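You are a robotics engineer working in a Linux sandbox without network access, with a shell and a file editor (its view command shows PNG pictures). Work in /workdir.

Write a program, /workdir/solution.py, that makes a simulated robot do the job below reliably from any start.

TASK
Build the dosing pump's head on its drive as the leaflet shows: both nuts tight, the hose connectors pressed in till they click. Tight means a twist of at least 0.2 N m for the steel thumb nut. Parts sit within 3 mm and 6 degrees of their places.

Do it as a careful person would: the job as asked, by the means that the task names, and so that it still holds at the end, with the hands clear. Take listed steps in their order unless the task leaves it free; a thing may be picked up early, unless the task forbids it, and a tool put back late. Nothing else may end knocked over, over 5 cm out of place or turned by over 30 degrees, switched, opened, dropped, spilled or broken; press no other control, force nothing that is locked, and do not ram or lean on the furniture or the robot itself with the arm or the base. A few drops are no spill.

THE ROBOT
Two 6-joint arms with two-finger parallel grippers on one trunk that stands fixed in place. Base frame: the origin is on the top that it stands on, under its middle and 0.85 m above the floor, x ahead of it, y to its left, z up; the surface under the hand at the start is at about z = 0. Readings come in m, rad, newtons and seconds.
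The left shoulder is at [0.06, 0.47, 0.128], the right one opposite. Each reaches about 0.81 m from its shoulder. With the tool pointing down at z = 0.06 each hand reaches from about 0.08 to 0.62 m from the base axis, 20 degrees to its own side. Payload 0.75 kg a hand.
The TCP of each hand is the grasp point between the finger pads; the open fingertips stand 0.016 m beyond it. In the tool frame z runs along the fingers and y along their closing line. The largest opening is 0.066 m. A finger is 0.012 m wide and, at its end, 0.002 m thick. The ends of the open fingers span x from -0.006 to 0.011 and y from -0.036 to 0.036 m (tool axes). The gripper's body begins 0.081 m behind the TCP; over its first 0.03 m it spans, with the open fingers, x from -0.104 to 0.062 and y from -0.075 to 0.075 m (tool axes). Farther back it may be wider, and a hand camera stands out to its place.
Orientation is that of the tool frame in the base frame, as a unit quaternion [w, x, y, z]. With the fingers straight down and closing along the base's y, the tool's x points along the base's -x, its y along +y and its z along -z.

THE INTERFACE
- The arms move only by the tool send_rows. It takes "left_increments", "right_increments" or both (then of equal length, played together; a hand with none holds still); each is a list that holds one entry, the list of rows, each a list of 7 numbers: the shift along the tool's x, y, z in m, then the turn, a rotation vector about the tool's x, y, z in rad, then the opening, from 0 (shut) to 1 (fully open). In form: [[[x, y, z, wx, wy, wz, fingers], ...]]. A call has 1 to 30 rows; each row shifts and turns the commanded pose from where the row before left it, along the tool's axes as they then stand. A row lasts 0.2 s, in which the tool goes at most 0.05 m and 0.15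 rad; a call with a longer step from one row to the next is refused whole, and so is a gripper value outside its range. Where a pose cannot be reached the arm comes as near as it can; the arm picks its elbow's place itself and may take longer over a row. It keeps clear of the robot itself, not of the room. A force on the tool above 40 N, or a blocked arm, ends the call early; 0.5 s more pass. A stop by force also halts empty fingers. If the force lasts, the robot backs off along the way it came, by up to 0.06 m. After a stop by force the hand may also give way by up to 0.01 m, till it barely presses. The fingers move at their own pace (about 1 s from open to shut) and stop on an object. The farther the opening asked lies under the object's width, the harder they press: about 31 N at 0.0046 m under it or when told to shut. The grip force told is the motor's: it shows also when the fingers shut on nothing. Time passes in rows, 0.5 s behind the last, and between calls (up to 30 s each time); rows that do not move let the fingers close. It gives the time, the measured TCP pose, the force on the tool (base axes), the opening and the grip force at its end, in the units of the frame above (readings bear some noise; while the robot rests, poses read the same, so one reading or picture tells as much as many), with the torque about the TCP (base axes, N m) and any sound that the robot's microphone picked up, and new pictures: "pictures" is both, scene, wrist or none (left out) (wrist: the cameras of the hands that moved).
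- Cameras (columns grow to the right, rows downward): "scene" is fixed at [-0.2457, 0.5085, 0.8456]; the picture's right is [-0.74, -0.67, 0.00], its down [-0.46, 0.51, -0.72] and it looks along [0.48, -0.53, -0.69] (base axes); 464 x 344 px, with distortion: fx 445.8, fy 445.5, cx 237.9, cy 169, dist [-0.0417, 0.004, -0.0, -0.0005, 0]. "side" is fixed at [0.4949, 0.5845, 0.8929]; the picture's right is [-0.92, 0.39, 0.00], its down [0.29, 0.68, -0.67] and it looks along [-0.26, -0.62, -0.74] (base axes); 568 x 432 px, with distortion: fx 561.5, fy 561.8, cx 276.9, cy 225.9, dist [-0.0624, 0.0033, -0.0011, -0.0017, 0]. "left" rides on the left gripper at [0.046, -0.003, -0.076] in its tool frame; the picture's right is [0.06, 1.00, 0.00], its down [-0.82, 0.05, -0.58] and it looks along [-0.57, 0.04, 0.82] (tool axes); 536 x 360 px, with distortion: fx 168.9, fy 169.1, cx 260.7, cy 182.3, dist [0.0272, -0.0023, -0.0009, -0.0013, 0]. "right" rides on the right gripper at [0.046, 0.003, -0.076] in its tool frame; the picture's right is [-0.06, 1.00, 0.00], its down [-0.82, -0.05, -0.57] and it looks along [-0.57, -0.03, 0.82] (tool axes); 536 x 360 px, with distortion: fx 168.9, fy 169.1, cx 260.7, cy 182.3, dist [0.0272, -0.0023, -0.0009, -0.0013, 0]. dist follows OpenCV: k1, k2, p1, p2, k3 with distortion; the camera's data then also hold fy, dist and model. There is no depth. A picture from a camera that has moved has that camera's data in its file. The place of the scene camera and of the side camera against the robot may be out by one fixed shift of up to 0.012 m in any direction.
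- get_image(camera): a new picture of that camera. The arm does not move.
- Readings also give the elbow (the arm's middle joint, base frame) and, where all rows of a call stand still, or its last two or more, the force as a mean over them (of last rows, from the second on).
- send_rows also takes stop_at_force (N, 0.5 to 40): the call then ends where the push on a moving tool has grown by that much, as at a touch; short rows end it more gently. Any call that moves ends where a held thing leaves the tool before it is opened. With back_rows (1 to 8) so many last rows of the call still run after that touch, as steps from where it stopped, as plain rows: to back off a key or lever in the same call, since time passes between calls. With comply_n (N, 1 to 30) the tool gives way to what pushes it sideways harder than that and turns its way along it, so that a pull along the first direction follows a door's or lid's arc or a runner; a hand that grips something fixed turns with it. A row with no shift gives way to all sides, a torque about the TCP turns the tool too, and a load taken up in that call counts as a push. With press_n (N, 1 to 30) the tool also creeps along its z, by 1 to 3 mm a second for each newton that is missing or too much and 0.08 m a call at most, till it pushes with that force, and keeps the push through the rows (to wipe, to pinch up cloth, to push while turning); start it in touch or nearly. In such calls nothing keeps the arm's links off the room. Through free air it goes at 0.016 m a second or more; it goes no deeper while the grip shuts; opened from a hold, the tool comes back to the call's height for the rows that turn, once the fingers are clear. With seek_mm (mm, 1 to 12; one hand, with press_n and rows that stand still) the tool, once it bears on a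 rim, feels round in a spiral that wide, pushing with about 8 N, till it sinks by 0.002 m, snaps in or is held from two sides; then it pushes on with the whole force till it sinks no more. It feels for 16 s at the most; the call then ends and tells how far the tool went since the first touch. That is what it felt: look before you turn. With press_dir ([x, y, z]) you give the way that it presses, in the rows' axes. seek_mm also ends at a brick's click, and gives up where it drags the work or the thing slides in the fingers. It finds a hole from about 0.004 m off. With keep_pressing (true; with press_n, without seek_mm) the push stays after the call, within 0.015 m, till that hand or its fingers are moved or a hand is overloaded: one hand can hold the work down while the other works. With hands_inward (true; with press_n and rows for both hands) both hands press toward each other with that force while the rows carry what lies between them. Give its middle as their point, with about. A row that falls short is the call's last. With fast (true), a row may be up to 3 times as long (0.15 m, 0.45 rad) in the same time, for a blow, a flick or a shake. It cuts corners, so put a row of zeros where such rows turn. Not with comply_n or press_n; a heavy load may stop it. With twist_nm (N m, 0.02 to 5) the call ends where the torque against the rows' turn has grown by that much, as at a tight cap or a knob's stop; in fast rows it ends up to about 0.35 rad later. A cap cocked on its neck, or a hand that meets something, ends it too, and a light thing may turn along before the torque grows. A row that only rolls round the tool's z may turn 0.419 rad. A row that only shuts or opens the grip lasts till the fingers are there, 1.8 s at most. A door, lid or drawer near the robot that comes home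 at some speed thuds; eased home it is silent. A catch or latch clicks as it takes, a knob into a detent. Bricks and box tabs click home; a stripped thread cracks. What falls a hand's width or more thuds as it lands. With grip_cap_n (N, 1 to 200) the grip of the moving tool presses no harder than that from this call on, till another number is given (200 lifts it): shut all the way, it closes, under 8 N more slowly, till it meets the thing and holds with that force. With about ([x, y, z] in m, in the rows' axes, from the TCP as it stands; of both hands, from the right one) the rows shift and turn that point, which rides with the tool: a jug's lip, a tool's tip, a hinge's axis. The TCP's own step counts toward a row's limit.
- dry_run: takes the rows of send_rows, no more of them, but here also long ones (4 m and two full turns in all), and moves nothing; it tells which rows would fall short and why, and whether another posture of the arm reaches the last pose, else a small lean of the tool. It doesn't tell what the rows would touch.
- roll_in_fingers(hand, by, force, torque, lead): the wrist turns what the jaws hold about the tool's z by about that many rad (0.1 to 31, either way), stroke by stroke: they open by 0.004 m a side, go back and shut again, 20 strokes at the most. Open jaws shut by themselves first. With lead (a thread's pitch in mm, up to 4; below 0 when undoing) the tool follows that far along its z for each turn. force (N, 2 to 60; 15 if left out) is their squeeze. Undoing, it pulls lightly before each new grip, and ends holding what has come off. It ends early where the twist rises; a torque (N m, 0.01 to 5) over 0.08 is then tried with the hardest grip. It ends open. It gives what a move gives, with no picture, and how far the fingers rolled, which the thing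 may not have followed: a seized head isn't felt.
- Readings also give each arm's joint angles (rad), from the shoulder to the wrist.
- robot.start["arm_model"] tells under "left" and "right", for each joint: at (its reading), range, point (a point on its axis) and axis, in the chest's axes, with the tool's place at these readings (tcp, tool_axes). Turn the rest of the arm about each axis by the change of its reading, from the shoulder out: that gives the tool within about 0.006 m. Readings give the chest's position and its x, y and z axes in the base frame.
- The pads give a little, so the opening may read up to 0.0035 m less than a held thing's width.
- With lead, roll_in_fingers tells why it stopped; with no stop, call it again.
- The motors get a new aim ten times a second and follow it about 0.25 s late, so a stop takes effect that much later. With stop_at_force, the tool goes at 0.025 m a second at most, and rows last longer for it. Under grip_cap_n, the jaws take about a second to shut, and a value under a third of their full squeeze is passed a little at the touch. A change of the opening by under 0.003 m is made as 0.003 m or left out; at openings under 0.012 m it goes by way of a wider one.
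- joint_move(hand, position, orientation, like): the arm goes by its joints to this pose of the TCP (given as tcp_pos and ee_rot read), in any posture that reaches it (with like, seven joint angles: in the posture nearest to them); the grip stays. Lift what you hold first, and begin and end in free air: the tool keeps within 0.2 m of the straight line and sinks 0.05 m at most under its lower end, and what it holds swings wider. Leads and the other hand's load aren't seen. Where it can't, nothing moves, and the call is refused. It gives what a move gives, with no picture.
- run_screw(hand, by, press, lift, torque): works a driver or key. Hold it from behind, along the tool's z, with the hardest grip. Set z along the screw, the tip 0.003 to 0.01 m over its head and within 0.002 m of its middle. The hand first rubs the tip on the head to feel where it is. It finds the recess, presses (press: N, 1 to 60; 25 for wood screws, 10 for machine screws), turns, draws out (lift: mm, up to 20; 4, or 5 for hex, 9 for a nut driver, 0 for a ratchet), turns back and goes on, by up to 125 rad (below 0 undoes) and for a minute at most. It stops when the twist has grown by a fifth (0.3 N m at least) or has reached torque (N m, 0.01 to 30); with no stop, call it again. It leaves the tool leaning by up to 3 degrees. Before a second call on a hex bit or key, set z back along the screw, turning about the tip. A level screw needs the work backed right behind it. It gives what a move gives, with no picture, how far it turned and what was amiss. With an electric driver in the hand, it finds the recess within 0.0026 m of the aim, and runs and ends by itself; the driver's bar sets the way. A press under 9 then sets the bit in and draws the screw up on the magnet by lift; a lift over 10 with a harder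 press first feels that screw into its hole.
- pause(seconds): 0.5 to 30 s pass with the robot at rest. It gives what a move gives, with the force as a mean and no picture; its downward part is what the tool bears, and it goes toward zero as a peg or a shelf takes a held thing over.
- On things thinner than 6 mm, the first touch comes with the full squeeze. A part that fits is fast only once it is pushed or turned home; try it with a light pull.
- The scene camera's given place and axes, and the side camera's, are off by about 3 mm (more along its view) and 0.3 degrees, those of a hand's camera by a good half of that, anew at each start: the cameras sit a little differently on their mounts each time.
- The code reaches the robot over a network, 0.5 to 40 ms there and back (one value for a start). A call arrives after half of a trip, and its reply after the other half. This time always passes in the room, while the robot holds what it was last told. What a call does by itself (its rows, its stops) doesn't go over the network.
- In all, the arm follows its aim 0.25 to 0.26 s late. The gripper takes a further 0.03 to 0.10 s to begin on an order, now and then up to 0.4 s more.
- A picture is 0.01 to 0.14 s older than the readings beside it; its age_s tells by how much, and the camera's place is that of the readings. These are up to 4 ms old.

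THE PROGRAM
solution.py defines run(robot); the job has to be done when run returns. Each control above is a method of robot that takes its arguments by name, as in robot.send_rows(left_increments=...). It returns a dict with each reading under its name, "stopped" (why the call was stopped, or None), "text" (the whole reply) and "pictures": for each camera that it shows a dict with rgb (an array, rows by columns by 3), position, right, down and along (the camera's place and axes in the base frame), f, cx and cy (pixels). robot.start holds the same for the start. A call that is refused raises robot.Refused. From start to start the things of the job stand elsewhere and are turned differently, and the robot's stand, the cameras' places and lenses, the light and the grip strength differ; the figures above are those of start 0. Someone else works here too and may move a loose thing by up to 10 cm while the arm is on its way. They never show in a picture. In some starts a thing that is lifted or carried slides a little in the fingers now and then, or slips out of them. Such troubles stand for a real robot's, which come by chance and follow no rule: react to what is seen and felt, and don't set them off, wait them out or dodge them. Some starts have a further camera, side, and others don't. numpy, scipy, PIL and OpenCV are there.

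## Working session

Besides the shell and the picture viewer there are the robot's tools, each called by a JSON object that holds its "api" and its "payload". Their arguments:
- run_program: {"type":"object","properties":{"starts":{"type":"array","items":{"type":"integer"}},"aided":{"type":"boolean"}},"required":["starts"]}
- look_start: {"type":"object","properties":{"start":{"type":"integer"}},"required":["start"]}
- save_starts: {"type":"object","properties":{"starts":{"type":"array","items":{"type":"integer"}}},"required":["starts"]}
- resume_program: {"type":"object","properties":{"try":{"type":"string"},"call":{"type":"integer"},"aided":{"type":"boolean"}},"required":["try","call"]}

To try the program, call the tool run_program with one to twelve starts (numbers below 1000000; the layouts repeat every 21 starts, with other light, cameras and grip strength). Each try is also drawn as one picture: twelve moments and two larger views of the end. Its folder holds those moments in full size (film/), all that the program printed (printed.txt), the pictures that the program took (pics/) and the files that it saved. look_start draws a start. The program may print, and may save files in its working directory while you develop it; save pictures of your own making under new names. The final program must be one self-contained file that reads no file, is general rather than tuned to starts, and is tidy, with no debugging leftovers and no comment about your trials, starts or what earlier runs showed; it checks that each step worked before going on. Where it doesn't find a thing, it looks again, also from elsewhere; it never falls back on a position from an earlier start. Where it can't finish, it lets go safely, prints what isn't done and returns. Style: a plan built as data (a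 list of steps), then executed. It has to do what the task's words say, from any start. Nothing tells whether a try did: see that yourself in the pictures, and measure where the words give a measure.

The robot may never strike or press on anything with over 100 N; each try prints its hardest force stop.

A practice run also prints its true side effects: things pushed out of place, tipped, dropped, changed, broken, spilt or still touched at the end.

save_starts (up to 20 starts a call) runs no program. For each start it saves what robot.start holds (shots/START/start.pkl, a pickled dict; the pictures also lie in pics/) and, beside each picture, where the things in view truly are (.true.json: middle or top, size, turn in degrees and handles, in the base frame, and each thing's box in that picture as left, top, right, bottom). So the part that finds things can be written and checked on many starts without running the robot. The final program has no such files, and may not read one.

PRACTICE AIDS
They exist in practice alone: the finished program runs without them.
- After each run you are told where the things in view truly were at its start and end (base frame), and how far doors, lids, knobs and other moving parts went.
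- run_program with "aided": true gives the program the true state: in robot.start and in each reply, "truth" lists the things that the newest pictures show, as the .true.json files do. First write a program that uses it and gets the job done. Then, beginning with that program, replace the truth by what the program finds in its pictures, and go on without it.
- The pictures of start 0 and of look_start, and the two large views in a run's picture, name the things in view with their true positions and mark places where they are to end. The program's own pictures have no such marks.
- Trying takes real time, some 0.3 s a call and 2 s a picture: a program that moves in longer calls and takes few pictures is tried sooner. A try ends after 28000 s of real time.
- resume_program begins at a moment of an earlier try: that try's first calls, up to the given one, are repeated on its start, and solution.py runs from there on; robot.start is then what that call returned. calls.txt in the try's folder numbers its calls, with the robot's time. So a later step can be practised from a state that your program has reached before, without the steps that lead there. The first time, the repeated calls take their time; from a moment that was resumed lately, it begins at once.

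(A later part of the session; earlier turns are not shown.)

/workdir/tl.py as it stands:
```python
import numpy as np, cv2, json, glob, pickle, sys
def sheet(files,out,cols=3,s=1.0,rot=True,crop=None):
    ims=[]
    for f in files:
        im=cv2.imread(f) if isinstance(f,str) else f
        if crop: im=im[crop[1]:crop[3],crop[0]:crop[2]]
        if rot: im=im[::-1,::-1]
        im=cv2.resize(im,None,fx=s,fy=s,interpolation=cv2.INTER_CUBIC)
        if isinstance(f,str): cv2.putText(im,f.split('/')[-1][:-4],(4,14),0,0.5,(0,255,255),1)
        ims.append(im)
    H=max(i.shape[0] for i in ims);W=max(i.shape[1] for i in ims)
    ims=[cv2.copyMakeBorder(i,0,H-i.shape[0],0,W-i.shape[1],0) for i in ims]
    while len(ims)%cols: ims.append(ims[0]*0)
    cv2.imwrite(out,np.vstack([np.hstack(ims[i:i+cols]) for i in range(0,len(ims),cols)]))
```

```bash
cd /workdir; cat s/30_vision.py s/40_calib.py
```

```text
# ------------------------------------------------------------------------------------ vision

# Two convex pieces that enclose one open finger, in the tool frame.
FINGER_HULLS = [np.array(hull, float) for hull in (
    [(-4, 33.6, 18), (6, 33.6, 19), (-4, 37, 18), (8, 37, 18), (13, 48.5, -8), (9, 40, -41), (12, 60, -35),
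     (-21, 42, -55), (-21, 64, -50), (-8, 45, -5)],
    [(9, 40, -38), (12, 62, -35), (22, 42, -50), (22, 66, -50), (19, 41, -42), (19, 66, -42), (22, 42, -58),
     (22, 66, -58), (-22, 42, -58), (-22, 42, -52), (-18, 42, -72), (16, 42, -72), (16, 66, -72)])]
FULL_OPENING = 66.0


class View:
    """A picture together with the pose T of the camera that took it."""

    def __init__(self, picture, T):
        self.image = np.asarray(picture['rgb']).astype(np.float32)
        self.focal = np.array([picture['f'], picture.get('fy', picture['f'])], float)
        self.centre = np.array([picture['cx'], picture['cy']], float)
        self.lens = np.array(picture.get('dist', np.zeros(5)), float)
        self.covered = np.zeros(self.image.shape[:2], np.uint8)
        self.T = T

    @property
    def eye(self):
        return self.T[:3, 3]

    def cover_fingers(self, tool, opening):
        for hull, side in product(FINGER_HULLS, (1, -1)):
            corners = self.project(apply(tool, (hull - (FULL_OPENING - opening) / 2 * Y) * [1, side, 1]))
            cv2.fillConvexPoly(self.covered, cv2.convexHull(np.round(corners).astype(np.int32)), 1)
        self.covered = cv2.dilate(self.covered, np.ones((7, 7), np.uint8))

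    def project(self, points):
        local = (points - self.eye) @ self.T[:3, :3]
        depth = np.maximum(local[..., 2], 1)
        x, y = local[..., 0] / depth, local[..., 1] / depth
        square = np.minimum(x * x + y * y, 6)
        k1, k2, p1, p2 = self.lens[:4]
        radial = 1 + k1 * square + k2 * square ** 2
        return np.stack([x * radial + 2 * p1 * x * y + p2 * (square + 2 * x * x),
                         y * radial + 2 * p2 * x * y + p1 * (square + 2 * y * y)], -1) * self.focal + self.centre

    def rays(self, pixels):
        matrix = np.array([[self.focal[0], 0, self.centre[0]], [0, self.focal[1], self.centre[1]], [0, 0, 1]])
        flat = cv2.undistortPoints(np.array(pixels, float).reshape(-1, 1, 2), matrix, self.lens).reshape(-1, 2)
        return unit(np.c_[flat, np.ones(len(flat))] @ self.T[:3, :3].T)

    def on_level(self, pixels, z):
        rays = self.rays(pixels)
        return self.eye + rays * ((z - self.eye[2]) / np.minimum(rays[:, 2], -1e-3))[:, None]

    def shows(self, points, blockers=()):
        """Which points lie in the picture, behind neither the fingers nor the blockers."""
        pixels = self.project(points)
        seen = ((points - self.eye) @ self.T[:3, 2] > 20) & (pixels > 3).all(-1)
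        seen &= (pixels < np.array(self.covered.shape[::-1]) - 4).all(-1)
        seen[seen] = self.covered[pixels[seen][:, 1].astype(int), pixels[seen][:, 0].astype(int)] == 0
        for shape, T in blockers:
            back = inverse(T)
            seen[seen] = ~shape.hides(apply(back, points[seen]), apply(back, self.eye), 0.7)
        return seen

    def colours(self, pixels):
        pixels = pixels.astype(np.float32)
        return cv2.remap(self.image, pixels[..., 0], pixels[..., 1], cv2.INTER_CUBIC, borderMode=cv2.BORDER_REPLICATE)

    def nearest_edges(self, pixels, normals, cues, reach):
        """Looks along each normal for an edge of the right kind: how far off it is, and how strong."""
        steps = np.arange(-reach - 2, reach + 2.01, .5)
        across = pixels[:, None] + steps[None, :, None] * normals[:, None]
        along = (normals[:, ::-1] * [1, -1])[:, None]
        profile = (self.colours(across - along) + self.colours(across) + self.colours(across + along)) / 3
        fall = -2 * gaussian_filter1d(profile, 1.2, axis=1, order=1, mode='nearest')
        answer = (fall * CUE_WEIGHTS[cues][:, None]).sum(2)
        plain, stripe = cues == CUE['any'], cues == CUE['stripe']
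        answer[plain] = np.sqrt((fall[plain] ** 2).mean(2))
        answer[stripe] = -8 * gaussian_filter1d(profile[stripe].mean(2), 2, axis=1, order=2, mode='nearest')
        before, here, after, steps = answer[:, 3:-5], answer[:, 4:-4], answer[:, 5:-3], steps[4:-4]
        merit = np.where((here > before) & (here >= after), np.sqrt(np.maximum(here, 0)), 0)
        best = (merit * np.exp(-(steps / reach) ** 2)).argmax(1)
        before, here, after, merit = (a[np.arange(len(best)), best] for a in (before, here, after, merit))
        fine = .25 * np.clip((after - before) / np.maximum(2 * here - before - after, 1e-6), -1, 1)
        return steps[best] + fine, np.where(merit > 0, here, 0)

    def match(self, shape, T, blockers, reach):
        """Pairs the shape's visible edge points with edges in the picture."""
        eye = apply(inverse(T), self.eye)
        points, along, out, cues = shape.contour(eye)
        seen = self.shows(apply(T, points), blockers) & ~shape.hides(points, eye, -0.6)
        if seen.sum() < 4:
            return None
        points = points[seen]
        pixels = self.project(apply(T, points))
        normals = unit((self.project(apply(T, points + .1 * along[seen])) - pixels)[:, ::-1] * [1, -1])
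        normals *= np.sign(((self.project(apply(T, points + .1 * out[seen])) - pixels) * normals).sum(1))[:, None]
        offsets, strength = self.nearest_edges(pixels, normals, cues[seen], reach)
        return points, pixels + offsets[:, None] * normals, normals, np.clip((strength - 1.5) / 5, 0, 1)


@dataclass
class Fit:
    T: np.ndarray
    score: float          # share of the visible edge points that met an edge in the picture
    count: int            # number of visible edge points
    weight: np.ndarray    # what the edges alone tell about the twist: inverse covariance
    pull: np.ndarray      # ... and the weight times the twist that they still ask for


def fit_shape(shape, start, views, prior, reaches, blockers=(), pivot=(0, 0, 0), guess=None):
    """Moves the shape from its start until its edges lie on those in the pictures.

    prior is the covariance of the twist about pivot, a point in the shape's frame. The search
    begins at guess, if there is one.
    """
    anchor, back = start @ pose(pivot), pose(-np.array(pivot, float))
    stiffness, here = np.linalg.inv(prior), anchor if guess is None else guess @ pose(pivot)
    weight, pull, hits = np.zeros((6, 6)), np.zeros(6), np.zeros(0)
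    for reach in reaches:
        matches = [(view, view.match(shape, here @ back, blockers, reach)) for view in views]
        matches = [(view, found) for view, found in matches if found]
        if not matches:
            return Fit(start, 0.0, 0, np.zeros((6, 6)), np.zeros(6))
        for tolerance in np.maximum(reach * np.array([.5, .35, .25]), .45):
            rows, misses, trust = [], [], []
            for view, (points, pixels, normals, strength) in matches:
                points = apply(here @ back, points)
                seen = view.project(points)
                slope = ((view.project(points + .01 * np.eye(3)[:, None]) - seen) * normals).sum(2).T / .01
                rows.append(np.c_[slope, np.cross(points - here[:3, 3], slope)])
                misses.append(((pixels - seen) * normals).sum(1))
                trust.append(strength)
            rows, misses, trust = np.vstack(rows), np.concatenate(misses), np.concatenate(trust)
            hits = trust / (1 + (misses / .9) ** 4)
            trust = trust / (1 + (misses / tolerance) ** 2) ** 2 / (2 * tolerance) ** 2
            weight, pull = rows.T @ (trust[:, None] * rows), rows.T @ (trust * misses)
            step = np.linalg.solve(weight + stiffness, pull + stiffness @ twist_to(here, anchor))
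            here, pull = nudged(here, step), pull - weight @ step
    return Fit(here @ back, float(hits.mean()), len(hits), weight, pull)


# ------------------------------------------------------------------ kinematics and calibration

JOINTS = [0, 1, 3, 4, 5, 6]      # the readings that belong to the six real joints
READING_NOISE = 0.9e-3
HAND_CENTRE = 120.0              # the hand's weight acts this far behind the TCP


def rotation_of(quaternion):
    w, *axis = unit(np.array(quaternion, float))
    return turn(unit(np.array(axis)) * 2 * np.arctan2(length(axis), w))


def straightened(columns):
    u, _, v = np.linalg.svd(np.array(columns, float).T)
    return u @ v


class Chain:
    """The joints of one arm, in the base frame."""

    def __init__(self, start, hand):
        model, chest = start['arm_model'][hand], np.array(start['chest position'])
        self.zero = np.array(model['at'])[JOINTS]
        self.limits = np.array(model['range'])[JOINTS]
        self.points = 1000 * (np.array(model['point'])[JOINTS] + chest)
        self.axes = unit(np.array(model['axis'], float)[JOINTS])
        self.home = pose(1000 * (np.array(model['tcp']) + chest), straightened(model['tool_axes']))

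    def forward(self, q):
        """The tool's pose, and the axis of each joint with a point on it."""
        R, shift, axes, points = np.eye(3), np.zeros(3), np.empty((6, 3)), np.empty((6, 3))
        for i in range(6):
            axes[i], points[i] = R @ self.axes[i], R @ self.points[i] + shift
            R = R @ turn(self.axes[i] * (q[i] - self.zero[i]))
            shift = points[i] - R @ self.points[i]
        return pose(shift, R) @ self.home, axes, points

    def levers(self, q):
        """The lever that the hand's weight has about each joint, in m."""
        T, axes, points = self.forward(q)
        arm = T[:3, 3] - HAND_CENTRE * T[:3, 2] - points
        return (axes[:, 1] * arm[:, 0] - axes[:, 0] * arm[:, 1]) / 1000

    def inverse(self, goal, q):
        """Joint angles near q that reach the goal, or None."""
        for _ in range(14):
            T, axes, points = self.forward(q)
            miss = twist_to(T, goal)
            if length(miss[:3]) < .02 and length(miss[3:]) < 1e-4:
                return q
            step = np.linalg.solve(joint_twists(axes, points, T[:3, 3]) + 1e-9 * np.eye(6), miss)
            q = q + step / max(1, abs(step).max() / .5)
        return None

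    def usual_posture(self, goal):
        """A guess at the joint angles, with the elbow up and the forearm not rolled."""
        wrist = goal[:3, 3] - 200 * goal[:3, 2]
        q = np.array([heading(wrist - self.points[0]) * np.sign(self.axes[0, 2]), 0.2, 1.5, 0.0, 1.3, 0.0])
        T, axes, _ = self.forward(q)
        R = T[:3, :3]
        q[5] = heading(R.T @ swing(goal[:3, 2], R[:, 2]) @ goal[:3, 0]) * np.sign(axes[5] @ R[:, 2])
        return q


def joint_twists(axes, points, place):
    return np.vstack([np.cross(axes, place - points).T, axes.T])


class Calibration:
    """Where the station stands, and how the hands truly lie against their readings.

    The unknowns are the station's x, y and yaw in the base frame and, for each arm, the offsets of
    its six joints, the sag of shoulder, elbow and wrist, and the twist of its camera on its mount.
    """
    SAGGING = np.array([[0, 1, 0, 0, 0, 0], [0, 0, 1, 0, 0, 0], [0, 0, 0, 1, 1, 0]], float).T
    ARM_SPREAD = np.r_[[.02] * 3, [.03] * 2, .04, [.012] * 3, [1.5] * 3, [.004] * 3]

    def __init__(self, start):
        self.chains = {hand: Chain(start, hand) for hand in HANDS}
        self.mounts, self.sightings = {}, []
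        arm = np.r_[np.zeros(6), 0, -.025, -.012, np.zeros(6)]
        self.expected = np.r_[np.zeros(3), arm, arm]
        self.deviation = np.r_[30, 30, .1, self.ARM_SPREAD, self.ARM_SPREAD]
        for hand in HANDS:
            picture = start['pictures'][hand]
            camera = pose(1000 * np.array(picture['position']),
                          straightened([picture[axis] for axis in ('right', 'down', 'along')]))
            tool = pose(1000 * np.array(start[hand + '_tcp_pos']), rotation_of(start[hand + '_ee_rot']))
            self.mounts[hand] = inverse(tool) @ camera
        self.values, self.covariance = self.expected.copy(), spread(self.deviation)

    @staticmethod
    def _columns(hand):
        first = 3 + 15 * HANDS.index(hand)
        return slice(first, first + 15)

    @property
    def base(self):
        """The base frame's pose in the station frame."""
        return inverse(pose((*self.values[:2], 0), turn(self.values[2] * Z)))

    def set_station(self, place, yaw):
        self.values[:3] = self.expected[:3] = (*place[:2], yaw)

    def check_mount(self, hand, picture):
        """Corrects the camera's place on the hand by where the open fingers show in its picture."""
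        view = View(picture, self.mounts[hand])
        fit = fit_shape(FINGERS, np.eye(4), [view], spread([2] * 3, [1e-5] * 3), (6, 4, 2.5, 1.5))
        if fit.score > .75:
            self.mounts[hand] = inverse(fit.T) @ view.T
            self.deviation[self._columns(hand)][9:12] = .4
        return fit.score > .75

    def mount(self, hand):
        twist = self.values[self._columns(hand)][9:]
        return self.mounts[hand] @ pose(twist[:3], turn(twist[3:]))

    def _bend(self, hand, q):
        values = self.values[self._columns(hand)]
        return values[:6] + self.chains[hand].levers(q) * (self.SAGGING @ values[6:9])

    def links(self, hand, q):
        """The tool's true pose at readings q, and the joints' axes with a point on each."""
        T, axes, points = self.chains[hand].forward(q + self._bend(hand, q))
        base = self.base
        return base @ T, axes @ base[:3, :3].T, apply(base, points)

    def readings(self, hand, goal, near=None):
        """The joint readings at which the tool truly has the goal pose, or None."""
        chain, goal = self.chains[hand], inverse(self.base) @ goal
        q = chain.inverse(goal, chain.usual_posture(goal) if near is None else near + self._bend(hand, near))
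        if q is None:
            return None
        if near is None:
            q[5] = wrap(q[5])
        return q - self._bend(hand, q - self._bend(hand, q))

    def camera(self, hand, q):
        """The camera's pose, how it depends on the unknowns, and its covariance from the readings."""
        tool, axes, points = self.links(hand, q)
        T = tool @ self.mount(hand)
        joints = joint_twists(axes, points, T[:3, 3])
        slope = np.zeros((6, len(self.values)))
        slope[:3, :2] = -self.base[:3, :2]
        slope[:, 2] = np.r_[-np.cross(Z, T[:3, 3]), -Z]
        slope[:, self._columns(hand)] = np.c_[joints, joints * self.chains[hand].levers(q) @ self.SAGGING,
                                              np.kron(np.eye(2), T[:3, :3])]
        return T, slope, READING_NOISE ** 2 * joints @ joints.T + spread([.25] * 3, [5e-4] * 3)

    def learn(self, hand, q, T, covariance):
        """Takes in a measured camera pose and solves for the unknowns anew."""
        self.sightings.append((hand, q, T, covariance))
        for _ in range(3 if len(self.sightings) < 12 else 1):
            weight = np.diag(self.deviation ** -2.0)
            pull = weight @ (self.expected - self.values)
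            for hand, q, T, covariance in self.sightings:
                predicted, slope, noise = self.camera(hand, q)
                miss, trust = twist_to(predicted, T), np.linalg.inv(covariance + noise)
                doubt = np.linalg.inv(covariance + noise + slope @ self.covariance @ slope.T)
                trust /= 1 + miss @ doubt @ miss / 30
                weight += slope.T @ trust @ slope
                pull += slope.T @ trust @ miss
            self.values += np.linalg.solve(weight, pull)
        self.covariance = np.linalg.inv(weight)

    def locate(self, hand, q, picture, opening, blockers, unloaded=True):
        """A view whose camera pose is fitted to the station's edges, and the score of that fit."""
        T, slope, noise = self.camera(hand, q)
        view = View(picture, T)
        view.cover_fingers(T @ inverse(self.mount(hand)), opening)
        prior = 2 * (noise + slope @ self.covariance @ slope.T)
        if not unloaded:
            prior += spread([1.5] * 3, [.008] * 3)
        doubt = view.focal[0] * (np.sqrt(np.trace(prior[3:, 3:])) + np.sqrt(np.trace(prior[:3, :3])) / 250)
        reaches = [r for r in (18, 13, 9, 6, 4) if r < 2.5 * doubt] + [3, 2, 1.5]
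        sizes, ways = np.linalg.eigh(prior[3:, 3:])
        rolls = (0, -1, 1, -2, 2) if sizes[2] > .015 ** 2 else (0,)
        guesses = [nudged(pose(view.eye), np.r_[0, 0, 0, .7 * roll * np.sqrt(sizes[2]) * ways[:, 2]]) @ pose(-view.eye)
                   for roll in rolls]
        fit = max((fit_shape(STATION, np.eye(4), [view], prior, reaches, blockers, view.eye, guess)
                   for guess in guesses), key=lambda fit: fit.score)
        if fit.score < .5 or fit.count < 20:
            return view, 0.0
        view.T = inverse(fit.T) @ T
        if unloaded:
            covariance = np.linalg.inv(fit.weight + np.linalg.inv(spread([30] * 3, [.2] * 3)))
            self.learn(hand, q, nudged(view.T, -covariance @ fit.pull), covariance)
        return view, fit.score
```

```bash
cd /workdir; cat s/50_arm.py s/60_plan.py
```

```text
# ------------------------------------------------------------------------------------ motion

ROW_SHIFT, ROW_TURN = 45.0, 0.135      # what a row covers at full speed
FRICTION = np.array([3.7, 9.6, 8.0, 3.3, 3.9, 3.7]) * 1e-3


class Arm:
    """One arm. Its joints rest short of their aims by friction and weight: the lag. Each move
    adds the lag that is to be expected, and corrects that figure by where the joints came to rest."""

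    def __init__(self, robot, hand, calibration):
        self.robot, self.hand, self.calibration = robot, hand, calibration
        self.chain = calibration.chains[hand]
        self.reply = robot.start
        self.lag = self._play(self.q)[0]
        self.asked_opening = min(self.opening, FULL_OPENING)

    def reading(self, name):
        return self.reply[f'{self.hand}_{name}']

    @property
    def q(self):
        return np.array(self.reading('joint angles'))[JOINTS]

    @property
    def opening(self):
        return 1000 * self.reading('opening')

    @property
    def tool(self):
        return self.tool_at(self.q)

    def tool_at(self, q):
        return self.calibration.links(self.hand, q)[0]

    def solve(self, goal, near=None):
        """Joint readings that reach the goal with some room left in every joint, or None."""
        q = self.calibration.readings(self.hand, goal, near)
        if q is None or (q < self.chain.limits[:, 0] + .1).any() or (q > self.chain.limits[:, 1] - .1).any():
            return None
        return q if q[2] > .38 and q[4] > .2 else None

    def _play(self, q):
        """The middle and the half width of the band in which each joint's lag lies."""
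        lever = self.chain.levers(q)
        middle = np.array([0, 1 - 40 * lever[1], -8.3, -100 * lever[3], -90 * lever[4], 0]) * 1e-3
        return middle, FRICTION + np.array([0, .03 * (lever[1] - .35), 0, 0, 0, 0])

    def line(self, goal, speed=ROW_SHIFT, start=None):
        """The joint readings, row by row, of a straight move."""
        q = self.q if start is None else start
        T, path = self.tool_at(q), []
        twist = twist_to(T, goal)
        count = int(np.ceil(max(length(twist[:3]) / speed, length(twist[3:]) / ROW_TURN, 1)))
        for share in np.arange(1, count + 1) / count:
            q = self.calibration.readings(self.hand, nudged(T, share * twist), q)
            if q is None:
                raise Failed('a pose is out of reach')
            path.append(q)
        return path

    def sweep(self, goal, start=None):
        """The joint readings, row by row, of a move on which the joints turn together."""
        start = self.q if start is None else start
        shares = np.linspace(0, 1, 9)
        poses = [self.chain.forward(start + share * (goal - start))[0] for share in shares]
        twists = [twist_to(a, b) for a, b in zip(poses, poses[1:])]
        rows = np.cumsum([0] + [max(length(t[:3]) / ROW_SHIFT, length(t[3:]) / ROW_TURN, 1e-6) for t in twists])
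        marks = np.linspace(0, rows[-1], int(np.ceil(rows[-1])) + 1)[1:]
        return [start + share * (goal - start) for share in np.interp(marks, rows, shares)]

    def follow(self, path, opening=None, touching=False):
        """Runs along the path and comes gently to rest; touching says that something may hold it up."""
        if opening is not None:
            self.asked_opening = opening
        last = path[-1] - ([self.q] + path)[-2]
        if abs(last).max() > .02:
            path = path[:-1] + [path[-1] - .4 * last, path[-1] - .1 * last, path[-1]]
        else:
            path = path + path[-1:]
        start = q = self.q
        middle, band = self._play(q)
        side = np.clip((self.lag - middle) / band, -1, 1)
        aims = [q + self.lag]
        for goal in path:
            side = np.clip(side + (goal - q) / 5e-4, -1, 1)
            middle, band = self._play(goal)
            aims.append(goal + middle + side * band)
            q = goal
        rows = self._rows([self.chain.forward(aim)[0] for aim in aims])
        for first in range(0, len(rows), 30):
            self.send(rows[first:first + 30])
        self.lag = aims[-1] - self.q
        if not touching:
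            slid = (abs(self.q - start) > 4e-3) & (abs(side) == 1)
            usual = np.where(slid, middle + side * band, np.clip(self.lag, middle - band, middle + band))
            self.lag += .7 * (usual - self.lag)

    def _rows(self, aims):
        rows = []
        for a, b in zip(aims, aims[1:]):
            twist = twist_to(a, b)
            count = int(np.ceil(max(length(twist[:3]) / 49.5, length(twist[3:]) / .149, 1)))
            for share in np.arange(count) / count:
                axes = nudged(a, share * twist)[:3, :3]
                rows.append([*(twist[:3] @ axes / count / 1000), *(twist[3:] @ axes / count)])
        return rows

    def send(self, rows, **options):
        grip = float(np.clip(self.asked_opening / FULL_OPENING, 0, 1))
        rows = [[float(value) for value in row] + [grip] for row in rows]
        self.reply = self.robot.send_rows(**{self.hand + '_increments': [rows]}, pictures='none', **options)
        if (self.reply['stopped'] or 'out of reach' in self.reply['text']) and not options:
            self.lag = np.zeros(6)
            raise Failed(f'the {self.hand} arm was stopped ({self.reply["stopped"] or "out of reach"})')

    def go(self, goal, speed=ROW_SHIFT, **options):
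        self.follow(self.line(goal, speed), **options)

    def set_fingers(self, opening):
        self.asked_opening = opening
        self.send([[0] * 6])

    def picture(self):
        return self.robot.get_image(camera=self.hand)['pictures'][self.hand]


# ---------------------------------------------------------------------------------- planning

FINGER_END, PAD_MIDDLE, PAD_HALF_WIDTH = 18.0, 1.0, 6.0     # in the tool frame
APPROACH = 32.0                 # the straight stretch before a grip


@dataclass(eq=False)
class Part:
    kind: str
    T: np.ndarray
    mounted: bool = False

    @property
    def shape(self):
        return SHAPES[self.kind]

    @property
    def body(self):
        return self.shape, self.T

    @property
    def place(self):
        return self.T[:3, 3]

    @property
    def tilt(self):
        return angle(self.T[:3, 2], Z)


@dataclass(frozen=True)
class Handle:
    """Where a kind of part is held."""
    centre: tuple       # in the part's frame
    width: float
    dip: float          # how far the fingers' ends may reach below the centre
    play: float         # room beside each finger as it comes down
    yaws: tuple         # of the tool about the part's axis, in degrees
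    tilts: tuple        # of the tool about its closing line, in degrees


ANY_YAW = tuple(range(0, 360, 15))
HANDLES = {'rotor': Handle((0, 0, 0), 56, 3, 5, ANY_YAW, (0, 12, -12, 24, -24)),
           'disc': Handle((0, 0, 0), 56, 3, 5, ANY_YAW, (0, 12, -12, 24, -24)),
           'roller': Handle((0, 0, 0), 16, 5, 4.5, ANY_YAW, (0, 15, -15, 30, -30, 45, -42)),
           'nut': Handle((0, 0, 0), 25.4, 4.5, 4.5, ANY_YAW, (0, 15, -15, 30, -30, 45, -42)),
           'cassette': Handle((44, 0, 49), 12, 7, 6, (90, 270), (0, 12, -12, 22, -22, 28, -28, 35, -35)),
           'cover': Handle((0, 0, 16), 16, 8, 6, ANY_YAW, (0, 12, -12, 22, -22, 30, -30)),
           'connector': Handle((0, 0, 0), 13.8, 5.3, 4.5, (0, 180), (42, -42, 48, -48, 45, -45))}
ROUND = ('roller', 'nut', 'connector')


@cache
def hand_points(opening):
    """Points on the hand in the tool frame, and the room that each of them needs."""
    def block(low, high, step):
        grid = np.array(list(product(*(np.linspace(a, b, int((b - a) / step) + 2) for a, b in zip(low, high)))))
        return grid[(np.isclose(grid, low) | np.isclose(grid, high)).any(1)]

    finger = []
    for back in (0, 4, 8, 13, 18, 24, 31, 39, 47, 55, 63, 74, 86):
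        share = min(back / 63, 1)
        finger.append(block((-5 - 23 * share, opening / 2 + 8 * share, FINGER_END - back),
                            (7 + 25 * share, opening / 2 + 3 + 29 * share, FINGER_END - back), 4 + 6 * share))
    finger = np.unique(np.vstack(finger), axis=0)
    points = np.vstack([finger, finger * [1, -1, 1],
                        block((-25, -75, -106), (25, 75, -81), 14),         # rail
                        block((25, -14, -100), (62, 14, -66), 12),          # camera
                        block((-104, -22, -145), (-25, 22, -98), 16),       # bracket
                        block((-35, -32, -215), (35, 32, -106), 24)])       # motors
    return points, np.interp(FINGER_END - points[:, 2], (0, 20, 100), (.8, 2, 5))


def room_shape():
    """The furniture round the work, in the base frame."""
    s = Shape()
    s.box((-300, -1200, -100), (1200, 1200, 0))             # table
    s.box((228, -1000, 0), (590, -535, 170))                # instrument
    s.box((130, 335, 0), (620, 600, 115))                   # glassware
    s.box((440, 335, 0), (620, 600, 185))
    s.post((0, 0), 52, 0, 600)                              # pole
    for y in (-470, 470):                                   # the arms' feet
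        s.post((60, y), 110, 0, 20)
        s.post((60, y), 68, 0, 180)
    return s


def leaflet_shape():
    """The leaning sheet: x runs along its foot, y up the sheet and z out of its face."""
    s = Shape()
    s.border(rectangle(210, 148.5, y=148.5), 0, Z, None, 'bright', [30, 20], trim=6, outward=1e-3)
    s.box((-214, -4, -100), (214, 300, 4))
    return s


ROOM, LEAFLET = room_shape(), leaflet_shape()


def clearance(arm, q, opening, bodies, load=None):
    """The least room to spare between the bodies and the arm at readings q, with its load's points."""
    tool, _, joints = arm.calibration.links(arm.hand, q)
    points, needed = hand_points(round(opening))
    if load is not None:
        points, needed = np.vstack([points, load]), np.r_[needed, np.zeros(len(load))]
    points = np.vstack([apply(tool, points), np.linspace(joints[2], joints[4], 8)])
    needed = np.r_[needed, np.full(8, 45)]
    least = 60.0
    for shape, T in bodies:
        local = apply(inverse(T), points)
        near = ((local > shape.bounds[0] - 60) & (local < shape.bounds[1] + 60)).all(1)
        if near.any():
            least = min(least, (shape.distance(local[near]) - needed[near]).min())
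    return least


@dataclass
class Transfer:
    """A way to carry a part to a goal in one grip."""
    arm: Arm
    grip: np.ndarray        # the tool's pose in the part's frame
    opening: float
    goal: np.ndarray        # the part's pose at the end
    cost: float


def grips(part, tilts):
    """Poses of the tool in the part's frame, with the opening to come down with and a cost."""
    handle = HANDLES[part.kind]
    ends = (np.eye(3), turn(np.pi * Y)) if part.kind in ('roller', 'nut') and part.tilt > 1.2 else (np.eye(3),)
    for end, yaw, tilt in product(ends, handle.yaws, tilts):
        R = end @ facing(yaw * DEG, tilt * DEG)
        axes = part.T[:3, :3] @ R
        lean = angle(axes[:, 2], -Z)
        if lean < 52 * DEG and abs(axes[2, 1]) < (.35 if part.tilt < .4 else .1):
            slant = min(lean, abs(tilt) * DEG) if part.tilt < .4 else lean
            beyond = (handle.dip - PAD_HALF_WIDTH * np.sin(slant)) / np.cos(slant)
            pinch = [PAD_MIDDLE * (part.kind != 'nut'), 0, FINGER_END - beyond]
            yield pose(handle.centre - R @ pinch, R), handle.width + 2 * handle.play, abs(tilt) / 20


def posture_cost(arm, q):
    """Grows as the arm nears a stretched elbow, a straight wrist or the end of the wrist's roll."""
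    return 8 * max(.7 - q[2], 0) + 4 * max(.6 - q[4], 0) + 3 * max(abs(q[5]) - 2.3, 0) + .2 * abs(q[5]) + .3 * abs(q[3])


def stance_cost(arm, tool, away, opening, bodies):
    """The cost of taking up the tool pose from a place that is shifted by away; None if it can't be."""
    q = arm.solve(tool)
    outer = None if q is None else arm.solve(shifted(tool, away), q)
    if outer is None:
        return None
    room = clearance(arm, q, opening, bodies)
    if room < 0:
        return None
    room = min(room + 4, clearance(arm, (q + outer) / 2, opening, bodies), clearance(arm, outer, opening, bodies))
    upright = [body for body in bodies if body[0] is not ROOM and body[0] is not STATION]
    room = min(room + 3, clearance(arm, q, opening, upright))
    return None if room < 0 else max(posture_cost(arm, q), posture_cost(arm, outer)) + 12 / (2 + room)


def plan_transfer(arms, part, goals, rise, bodies, tilts):
    """The cheapest way to take the part to one of the goals, coming down on it from rise above."""
    best, known = None, {}
    for (grip, opening, cost), arm in product(sorted(grips(part, tilts), key=lambda g: g[2]), arms):
        if best and cost >= best.cost:
            break
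        pick = part.T @ grip
        taking = stance_cost(arm, pick, -APPROACH * pick[:3, 2], opening, bodies)
        if taking is None or best and cost + taking >= best.cost:
            continue
        for goal in goals:
            put = goal @ grip
            if put[2, 2] > -np.cos(52 * DEG):
                continue
            key = (arm.hand, *np.round(put[:3, 3]), *np.round(put[:3, :3].ravel(), 2))
            if key not in known:
                known[key] = stance_cost(arm, put, rise * Z, HANDLES[part.kind].width + 6, bodies)
            if known[key] is not None:
                total = cost + taking + known[key] + .4 * length(twist_to(pick, put)[3:])
                if not best or total < best.cost:
                    best = Transfer(arm, grip, opening, goal, total)
    return best


def plan_travel(arm, start, goal, opening, bodies, load):
    """A path between two postures that goes as high as it must to keep clear."""
    def raised(q, height):
        while arm.tool_at(q)[2, 3] < height and q[1] > -1.2:
            q = q - [0, .04, 0, 0, -.03 * (q[4] < 1.9), 0]
        return q

    def room(path):
        dense = [a + share * (b - a) for a, b in zip([start] + path, path) for share in (.5, 1)]
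        return min(clearance(arm, q, opening, bodies, load) for q in dense)

    wanted = min(16, *(clearance(arm, q, opening, bodies, load) - 2 for q in (start, goal)))
    options = []
    for height in (0, 90, 130, 170, 210, 250, 300):
        up, over = raised(start, height), raised(goal, height)
        path = [q for a, b in ((start, up), (up, over), (over, goal)) if a is not b for q in arm.sweep(b, a)]
        options.append((room(path), path))
        if options[-1][0] >= wanted:
            return path
    spare, path = max(options, key=lambda option: option[0])
    if spare < min(wanted, 2):
        raise Failed('there is no clear way for the hand')
    return path
```

```bash
cd /workdir; cat x/harness.py x/exp1.py x/m1.py dev.py t1.py; ls runs runs/009*
```

```text
# ---- development harness
import pickle, time, os, sys, traceback
np.set_printoptions(precision=2, suppress=True, linewidth=200)
LOG=[]
def dbg(*a): print('[%d %.0f]'%(len(LOG),CLOCK[0]),*[round(x,2) if isinstance(x,float) else x for x in a],flush=True)
CLOCK=[0]
class Logged:
    def __init__(s,robot): s._r=robot; s.start=robot.start; s.Refused=robot.Refused; s.truth=robot.start.get('truth')
    def __getattr__(s,name):
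        def call(**k):
            t=time.time(); r=getattr(s._r,name)(**k); CLOCK[0]=r.get('clock',CLOCK[0])
            c=dict(r); c['pictures']={n:{**p,'rgb':cv2.imencode('.png',p['rgb'])[1]} for n,p in r.get('pictures',{}).items()}
            LOG.append((name,k,c,time.time()-t)); return r
        return call
def extra(r): return ' | '.join(l for l in r['text'].split('\n') if l and not l.startswith(('left_','right_','chest','clock','right joints','left joints','pictures','truth')))
def save_state(job,name):
    robots=[(a,a.robot,a.reply) for a in job.arms.values()]
    for a,_,r in robots: a.robot=None; a.reply={k:v for k,v in r.items() if k!='pictures'}
    d={k:v for k,v in job.__dict__.items() if k not in('robot','views')}
    import io
    class P(pickle.Pickler):
        def persistent_id(s,o):
            if isinstance(o,type) and o.__name__ in('Arm','Part','Calibration','Chain','Transfer'): return o.__name__
    with open(f'state_{name}.pkl','wb') as f: P(f).dump(d)
    for a,rb,r in robots: a.robot=rb; a.reply=r
    dbg('== state',name,'call',len(LOG)+OFFSET[0])
OFFSET=[0]
def load_state(job,path):
    class U(pickle.Unpickler):
        def persistent_load(s,p): return globals()[p]
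    job.__dict__.update(U(open(path,'rb')).load())
    for a in job.arms.values(): a.robot=job.robot; a.reply=job.robot.start
def run(robot):
    r=Logged(robot); t=time.time()
    try: main(r)
    except Exception: traceback.print_exc(file=sys.stdout)
    finally:
        pickle.dump((r.start,LOG),open('log.pkl','wb')); print('real',round(time.time()-t),'in calls',round(sum(l[3] for l in LOG)),'pictures',sum(l[0]=='get_image' for l in LOG),round(sum(l[3] for l in LOG if l[0]=='get_image')))


class Job:
    def __init__(self, robot):
        self.robot = robot
        self.calibration = Calibration(robot.start)
        self.arms = {hand: Arm(robot, hand, self.calibration) for hand in HANDS}
        self.parts, self.held, self.in_hand = [], None, None
        self.leaflet = None

    def bodies(self, *but):
        return [(ROOM, self.calibration.base), (STATION, np.eye(4)), (LEAFLET, self.leaflet)] + [p.body for p in self.parts if p not in but]

    def look(self, arm):
        if self.held: self.held.T = arm.tool @ self.in_hand
        blockers = [p.body for p in self.parts]
        view, score = self.calibration.locate(arm.hand, arm.q, arm.picture(), arm.opening, blockers, unloaded=self.held is None)
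        view.tool = view.T @ inverse(self.calibration.mount(arm.hand))
        view.score = score
        return view

    def track(self, part, view, prior, reaches=(6, 4, 2.5, 1.5)):
        return fit_shape(part.shape, part.T, [view], prior, reaches, [(STATION, np.eye(4))] + [p.body for p in self.parts if p is not part])

    def travel(self, arm, goal, opening=None, then=None):
        load = None if self.held is None else apply(self.in_hand, self.held.shape.skin)
        q = arm.solve(goal)
        wide = max(arm.opening, opening or 0)
        path = plan_travel(arm, arm.q, q, wide, self.bodies(self.held), load)
        if then is not None: path += arm.line(then, 15, q)
        arm.follow(path, opening)

    def retruth(self, part):
        new = [p for p in from_truth(self, things(self.robot.get_image(camera='scene'))) if p.kind == part.kind and all(length(p.place - o.place) > 12 for o in self.parts if o is not part)]
        if new: part.T = min(new, key=lambda p: length(p.place - part.place)).T
        dbg('retruth', len(new), part.place)

    def pick(self, part, goals, rise, hands=HANDS, tilts=None):
        for attempt in range(3):
            t=time.process_time()
            plan = plan_transfer([self.arms[h] for h in hands], part, goals, rise, self.bodies(part), tilts or HANDLES[part.kind].tilts)
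            arm = plan.arm; grip = part.T @ plan.grip
            dbg('plan', part.kind, arm.hand, 'cost', plan.cost, 'q', arm.solve(grip), arm.solve(plan.goal @ plan.grip), round(time.process_time()-t,1))
            self.travel(arm, shifted(grip, -APPROACH * grip[:3, 2]), plan.opening)
            view = self.look(arm)
            fit = self.track(part, view, spread([4, 4, .5], [.02, .02, .1]), (10, 6, 4, 2.5, 1.5))
            e = twist_to(part.T, fit.T); dbg('hover', view.score, 'fit', fit.score, fit.count, e[:3], e[3:] / DEG)
            if fit.score > .4: break
            self.retruth(part)
        part.T = fit.T
        arm.go(part.T @ plan.grip, 15)
        for k in range(4):
            view = self.look(arm)
            fit = self.track(part, view, spread([1, 1, .3], [.01, .01, .03]), (3, 2, 1.5)); part.T = fit.T
            e = twist_to(view.tool, part.T @ plan.grip); dbg('down', view.score, 'fit', fit.score, fit.count, 'err', e[:3], e[3:] / DEG, 'vis-read', twist_to(arm.tool, view.tool)[:3])
            if length(e[:3]) < 1.6 or k == 3: break
            arm.go(nudged(arm.tool, e))
        arm.set_fingers(0)
        self.held, self.in_hand = part, inverse(view.tool) @ part.T
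        dbg('grip', arm.opening, arm.reading('grasp_force'))
        self.centre_load(plan)
        arm.go(shifted(arm.tool, 30 * Z), 15)
        self.see_load(arm, 'lifted')
        return plan

    def centre_load(self, plan):
        c = apply(self.in_hand, np.array(HANDLES[self.held.kind].centre, float))
        self.in_hand = shifted(self.in_hand, -c[1] * Y)

    def see_load(self, arm, tag):
        view = self.look(arm); part = self.held; part.T = view.tool @ self.in_hand
        R = np.kron(np.eye(2), view.tool[:3, :3])
        fit = fit_shape(part.shape, part.T, [view], R @ spread([1.5, .5, 1], [.03, .06, .05]) @ R.T, (5, 3, 2, 1.5), [(STATION, np.eye(4))] + [p.body for p in self.parts if p is not part], HANDLES[part.kind].centre)
        new = inverse(view.tool) @ fit.T; e = twist_to(self.in_hand, new); d = twist_to(arm.tool, view.tool)
        dbg(tag, 'st', view.score, 'fit', fit.score, fit.count, 'slip', e[:3], e[3:] / DEG, 'vis-read', d[:3], 'at', fit.T[:3, 3], 'tilt', angle(fit.T[:3,2],Z)/DEG)
        self.in_hand, part.T = new, fit.T
        return view

    def put(self, plan, depth, seek=True, off=(0,0,0)):
        arm, part = plan.arm, self.held
        over = shifted(plan.goal, (depth + 4) * Z + off)
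        self.travel(arm, shifted(over, 20 * Z) @ inverse(self.in_hand), then=over @ inverse(self.in_hand))
        for k in range(4):
            self.see_load(arm, 'over')
            if part.kind in ROUND: over = pose(over[:3, 3], swing(part.T[:3, 2], Z) @ part.T[:3, :3])
            e = twist_to(part.T, over); dbg('   err', e[:3], e[3:] / DEG)
            if length(e[:2]) < .8 and length(e[3:]) < 1.5 * DEG or k == 3: break
            arm.go(over @ inverse(part.T) @ arm.tool)
        return over

    def lower(self, arm, goal, speed=8):
        arm.go(goal @ inverse(self.held.T) @ arm.tool, speed, touching=True)
        dbg('lowered F', arm.reading('force'), 'lag', arm.lag * 1e3)
        self.see_load(arm, 'low'); e = twist_to(self.held.T, goal); dbg('   left', e[:3], e[3:] / DEG)
        return e[2]

    def seek(self, arm, n=10, mm=3):
        arm.send([[0] * 6] * 2, press_n=n, seek_mm=mm, press_dir=list(map(float, -arm.tool[2, :3])))
        dbg('seek', extra(arm.reply)); arm.lag = arm._play(arm.q)[0]
        self.see_load(arm, 'sought')

    def release(self, arm):
        part = self.held; part.mounted = True
        arm.set_fingers(min(HANDLES[part.kind].width + 8, 66)); self.held = None
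        arm.go(shifted(arm.tool, 45 * Z), 15)
        view = self.look(arm); fit = self.track(part, view, spread([1, 1, 3], [.02, .02, .05])); part.T = fit.T
        dbg('released', fit.score, part.place, 'tilt', part.tilt / DEG, 'yaw', heading(part.T[:3, 0]) / DEG)

    def mount(self, part, goals, depth, hands=HANDS, enter=7, release=True, tilts=None):
        plan = self.pick(part, goals, depth + 24, hands, tilts); arm = plan.arm
        over = self.put(plan, depth)
        seat = pose(plan.goal[:3, 3], over[:3, :3])
        for k in range(3):
            left = self.lower(arm, shifted(seat, (depth - enter) * Z), 6)
            if left > -enter + 2.5 or not release: break
            arm.go(over @ inverse(part.T) @ arm.tool); self.see_load(arm, 'again')
        else: self.seek(arm)
        if not release: return arm, seat
        for k in range(2):
            if self.lower(arm, seat, 10) > -3: break
        self.release(arm)

def things(r):
    t = r['truth']; return t['things'] if isinstance(t, dict) else t


def from_truth(job, things):
    B = job.calibration.base; out = []
    for t in things:
        kind = {'pump rotor': 'rotor', 'rotor disc': 'disc', 'pump roller': 'roller', 'steel thumb nut': 'nut', 'tube cassette': 'cassette', 'pump cover': 'cover', 'hose connector': 'connector'}.get(t['name'])
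        if not kind: continue
        c = np.array(t['centre']) * 1000; foot = t['foot_top_z'][0] * 1000; yaw = t['yaw'] * DEG; R = turn(yaw * Z)
        if kind in ('rotor', 'disc'): c[2] = foot + 4.4
        if kind in ('cassette', 'cover'): c[2] = foot; R = turn((yaw + np.pi / 2) * Z)
        if kind == 'cassette': c += 8 * R[:, 0]
        if kind == 'connector': R = R @ turn(np.pi / 2 * Y)
        if not any(p.kind == kind and length(p.place - apply(B, c)) < 5 for p in out): out.append(Part(kind, B @ pose(c, R)))
    return out

def yaws(place, n, first=0.0): return [pose(place, turn((first + 2 * np.pi * k / n) * Z)) for k in range(n)]
def begin(job, robot):
    cal = job.calibration; truth = robot.start['truth']; truth = truth['things'] if isinstance(truth, dict) else truth
    d = [t for t in truth if t['name'] == 'pump drive'][0]; yaw = (d['yaw'] + 90) * DEG
    cal.set_station(np.array(d['centre']) * 1000 + 5 * turn(yaw * Z)[:, 0], yaw)
    for h in HANDS: cal.check_mount(h, robot.start['pictures'][h])
    job.parts = from_truth(job, truth)
    job.leaflet = cal.base @ pose((455, -30, 0), turn(27 * DEG * Y) @ np.array([[0, 0, -1], [-1, 0, 0], [0, 1, 0.]]))
    for h, x, y, yw in [('left', 230, 60, -30), ('left', 330, 220, -20), ('right', 350, -260, 20), ('right', 300, -120, 60)]:
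        arm = job.arms[h]; job.travel(arm, cal.base @ pose((x, y, 215), facing(yw * DEG))); view = job.look(arm); dbg('survey', view.score)
    fit = fit_shape(SHAFT, np.eye(4), [view], spread([.3, .3, .1], [1e-3, 1e-3, .3]), (3, 2, 1.5)); dbg('shaft', fit.score, fit.count, heading(fit.T[:3, 0]) / DEG)
    return heading(fit.T[:3, 0])
def get(job, kind): return min((p for p in job.parts if p.kind == kind and not p.mounted), key=lambda p: length(p.place))
def main(robot):
    job = Job(robot); shaft = begin(job, robot)
    rotor = get(job, 'rotor'); job.mount(rotor, yaws((0, 0, 75.4), 4, 0), 38, ['right']); save_state(job, 'rotor')
    for pin in PINS:
        p = apply(rotor.T, np.r_[pin, 0]); job.mount(get(job, 'roller'), yaws((*p[:2], 88.3), 24), 25.2, ['right'])
    save_state(job, 'rollers')
    job.mount(get(job, 'disc'), yaws((0, 0, 101.2), 4, heading(rotor.T[:3, 0])), 12.2, ['right'], enter=9); save_state(job, 'disc')
    cal = job.calibration; park = {'right': cal.base @ pose((300, -330, 220), facing(0)), 'left': cal.base @ pose((300, 250, 220), facing(0))}
    for kind, goals, depth in (('cassette', yaws((0, 0, 70), 1), 56), ('cover', yaws((0, 0, 109), 2), 17)):
        part = get(job, kind); plan = plan_transfer(list(job.arms.values()), part, goals, depth + 24, job.bodies(part), HANDLES[kind].tilts)
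        for h in HANDS:
            if h != plan.arm.hand and length(job.arms[h].tool[:3, 3] - park[h][:3, 3]) > 30: job.travel(job.arms[h], park[h])
        job.mount(part, goals, depth, [plan.arm.hand]); save_state(job, kind)
    job.travel(job.arms['left'], park['left'])
    nut = get(job, 'nut'); arm, seat = job.mount(nut, yaws((0, -49, 121), 24), 13, ['right'], enter=3, release=False, tilts=(0,)); save_state(job, 'nut')
"""dev helpers: loads the solution's modules as one namespace"""
import glob,pickle,json,sys,time,os
import numpy as np, cv2
from tl import sheet
np.set_printoptions(precision=2,suppress=True,linewidth=200)
for _f in sorted(glob.glob('/workdir/s/[0-9]*.py')): exec(compile(open(_f).read(),_f,'exec'))
def overlay(view,items,s=2,crop=None,label=''):
    im=cv2.resize(view.image[:,:,::-1].clip(0,255).astype(np.uint8),None,fx=s,fy=s,interpolation=cv2.INTER_CUBIC)
    for i,(shape,T) in enumerate(items):
        m=view.match(shape,T,[b for j,b in enumerate(items) if j!=i],2)
        if not m: continue
        P,px,n,w=m; uv=view.project(apply(T,P)); r=((px-uv)*n).sum(1)
        for u,ok in zip((uv+.5)*s-.5,(abs(r)<.8)&(w>.3)): cv2.circle(im,(int(round(u[0])),int(round(u[1]))),int(s>=3),(0,255,0) if ok else (0,0,255),-1)
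    if crop is not None:
        u=view.project(np.array(crop[0],float))*s; im=cv2.getRectSubPix(im,(crop[1],crop[2]),(float(u[0]),float(u[1])))
    im=im[::-1,::-1].copy(); cv2.putText(im,label,(4,14),0,.5,(0,255,255),1); return im
def load(run):
    st,L=pickle.load(open(glob.glob(f'/workdir/runs/{run}*/log.pkl')[0] if not os.path.exists(run) else run,'rb'))
    for l in L:
        for p in l[2].get('pictures',{}).values(): p['rgb']=cv2.imdecode(p['rgb'],1)
    return st,L
def pics(run,idx,crop=(170,130,370,290),s=2.6,cols=3,out='v/a.png'):
    st,L=load(run); ims=[]
    for i in idx:
        while not L[i-1][2].get('pictures'): i-=1
        im=list(L[i-1][2]['pictures'].values())[0]['rgb'][::-1,::-1,::-1]
        if crop: im=im[crop[1]:crop[3],crop[0]:crop[2]]
        im=cv2.resize(im,None,fx=s,fy=s,interpolation=cv2.INTER_CUBIC); cv2.putText(im,str(i),(4,14),0,.5,(0,255,255),1); ims.append(im)
    sheet(ims,out,cols,1,rot=False)
from dev import *
exec(open('x/harness.py').read()); exec(open('x/exp1.py').read())
st=pickle.load(open('shots/0/start.pkl','rb')); st['truth']=sum((json.load(open(f))['things'] for f in glob.glob('shots/0/pics/*.true.json')),[])
class R: start=st
job=Job(R); Job.travel0=Job.travel; Job.travel=lambda *a,**k: (_ for _ in ()).throw(StopIteration)
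try: begin(job,R)
except Exception as e: pass
for kind,goals,rise in (('rotor',yaws((0,0,75.4),4),62),('roller',yaws((20.5,0,88.3),24),50),('disc',yaws((0,0,101.2),4),36),('cassette',yaws((0,0,70),1),80),('cover',yaws((0,0,109),2),41),('nut',yaws((0,49,121),24),37),('connector',yaws((-52,46,117),24),34)):
  for part in [p for p in job.parts if p.kind==kind]:
    t=time.time(); plan=plan_transfer(list(job.arms.values()),part,goals,rise,job.bodies(part),HANDLES[kind].tilts)
    if plan is None: print(kind,part.place,None,time.time()-t); continue
    a=plan.arm; g=part.T@plan.grip; q0=a.solve(shifted(g,-32*g[:3,2])); q1=a.solve(shifted(plan.goal@plan.grip,rise*Z)); t1=time.time()
    path=plan_travel(a,q0,q1,30,job.bodies(part),apply(inverse(plan.grip),part.shape.skin))
    print(kind,part.place,a.hand,round(plan.cost,1),q0,q1,len(path),round(t1-t,1),round(time.time()-t1,1))
runs:
003_start3
004_start0
005_start0
006_start21
007_start0
008_start0
008_start7
009_start0
009_start12

runs/009_start0:
calls.txt
film
film.png
log.pkl
pics
printed.txt
solution.py
state_rotor.pkl

runs/009_start12:
calls.txt
film
film.png
log.pkl
pics
printed.txt
solution.py
state_rotor.pkl
```

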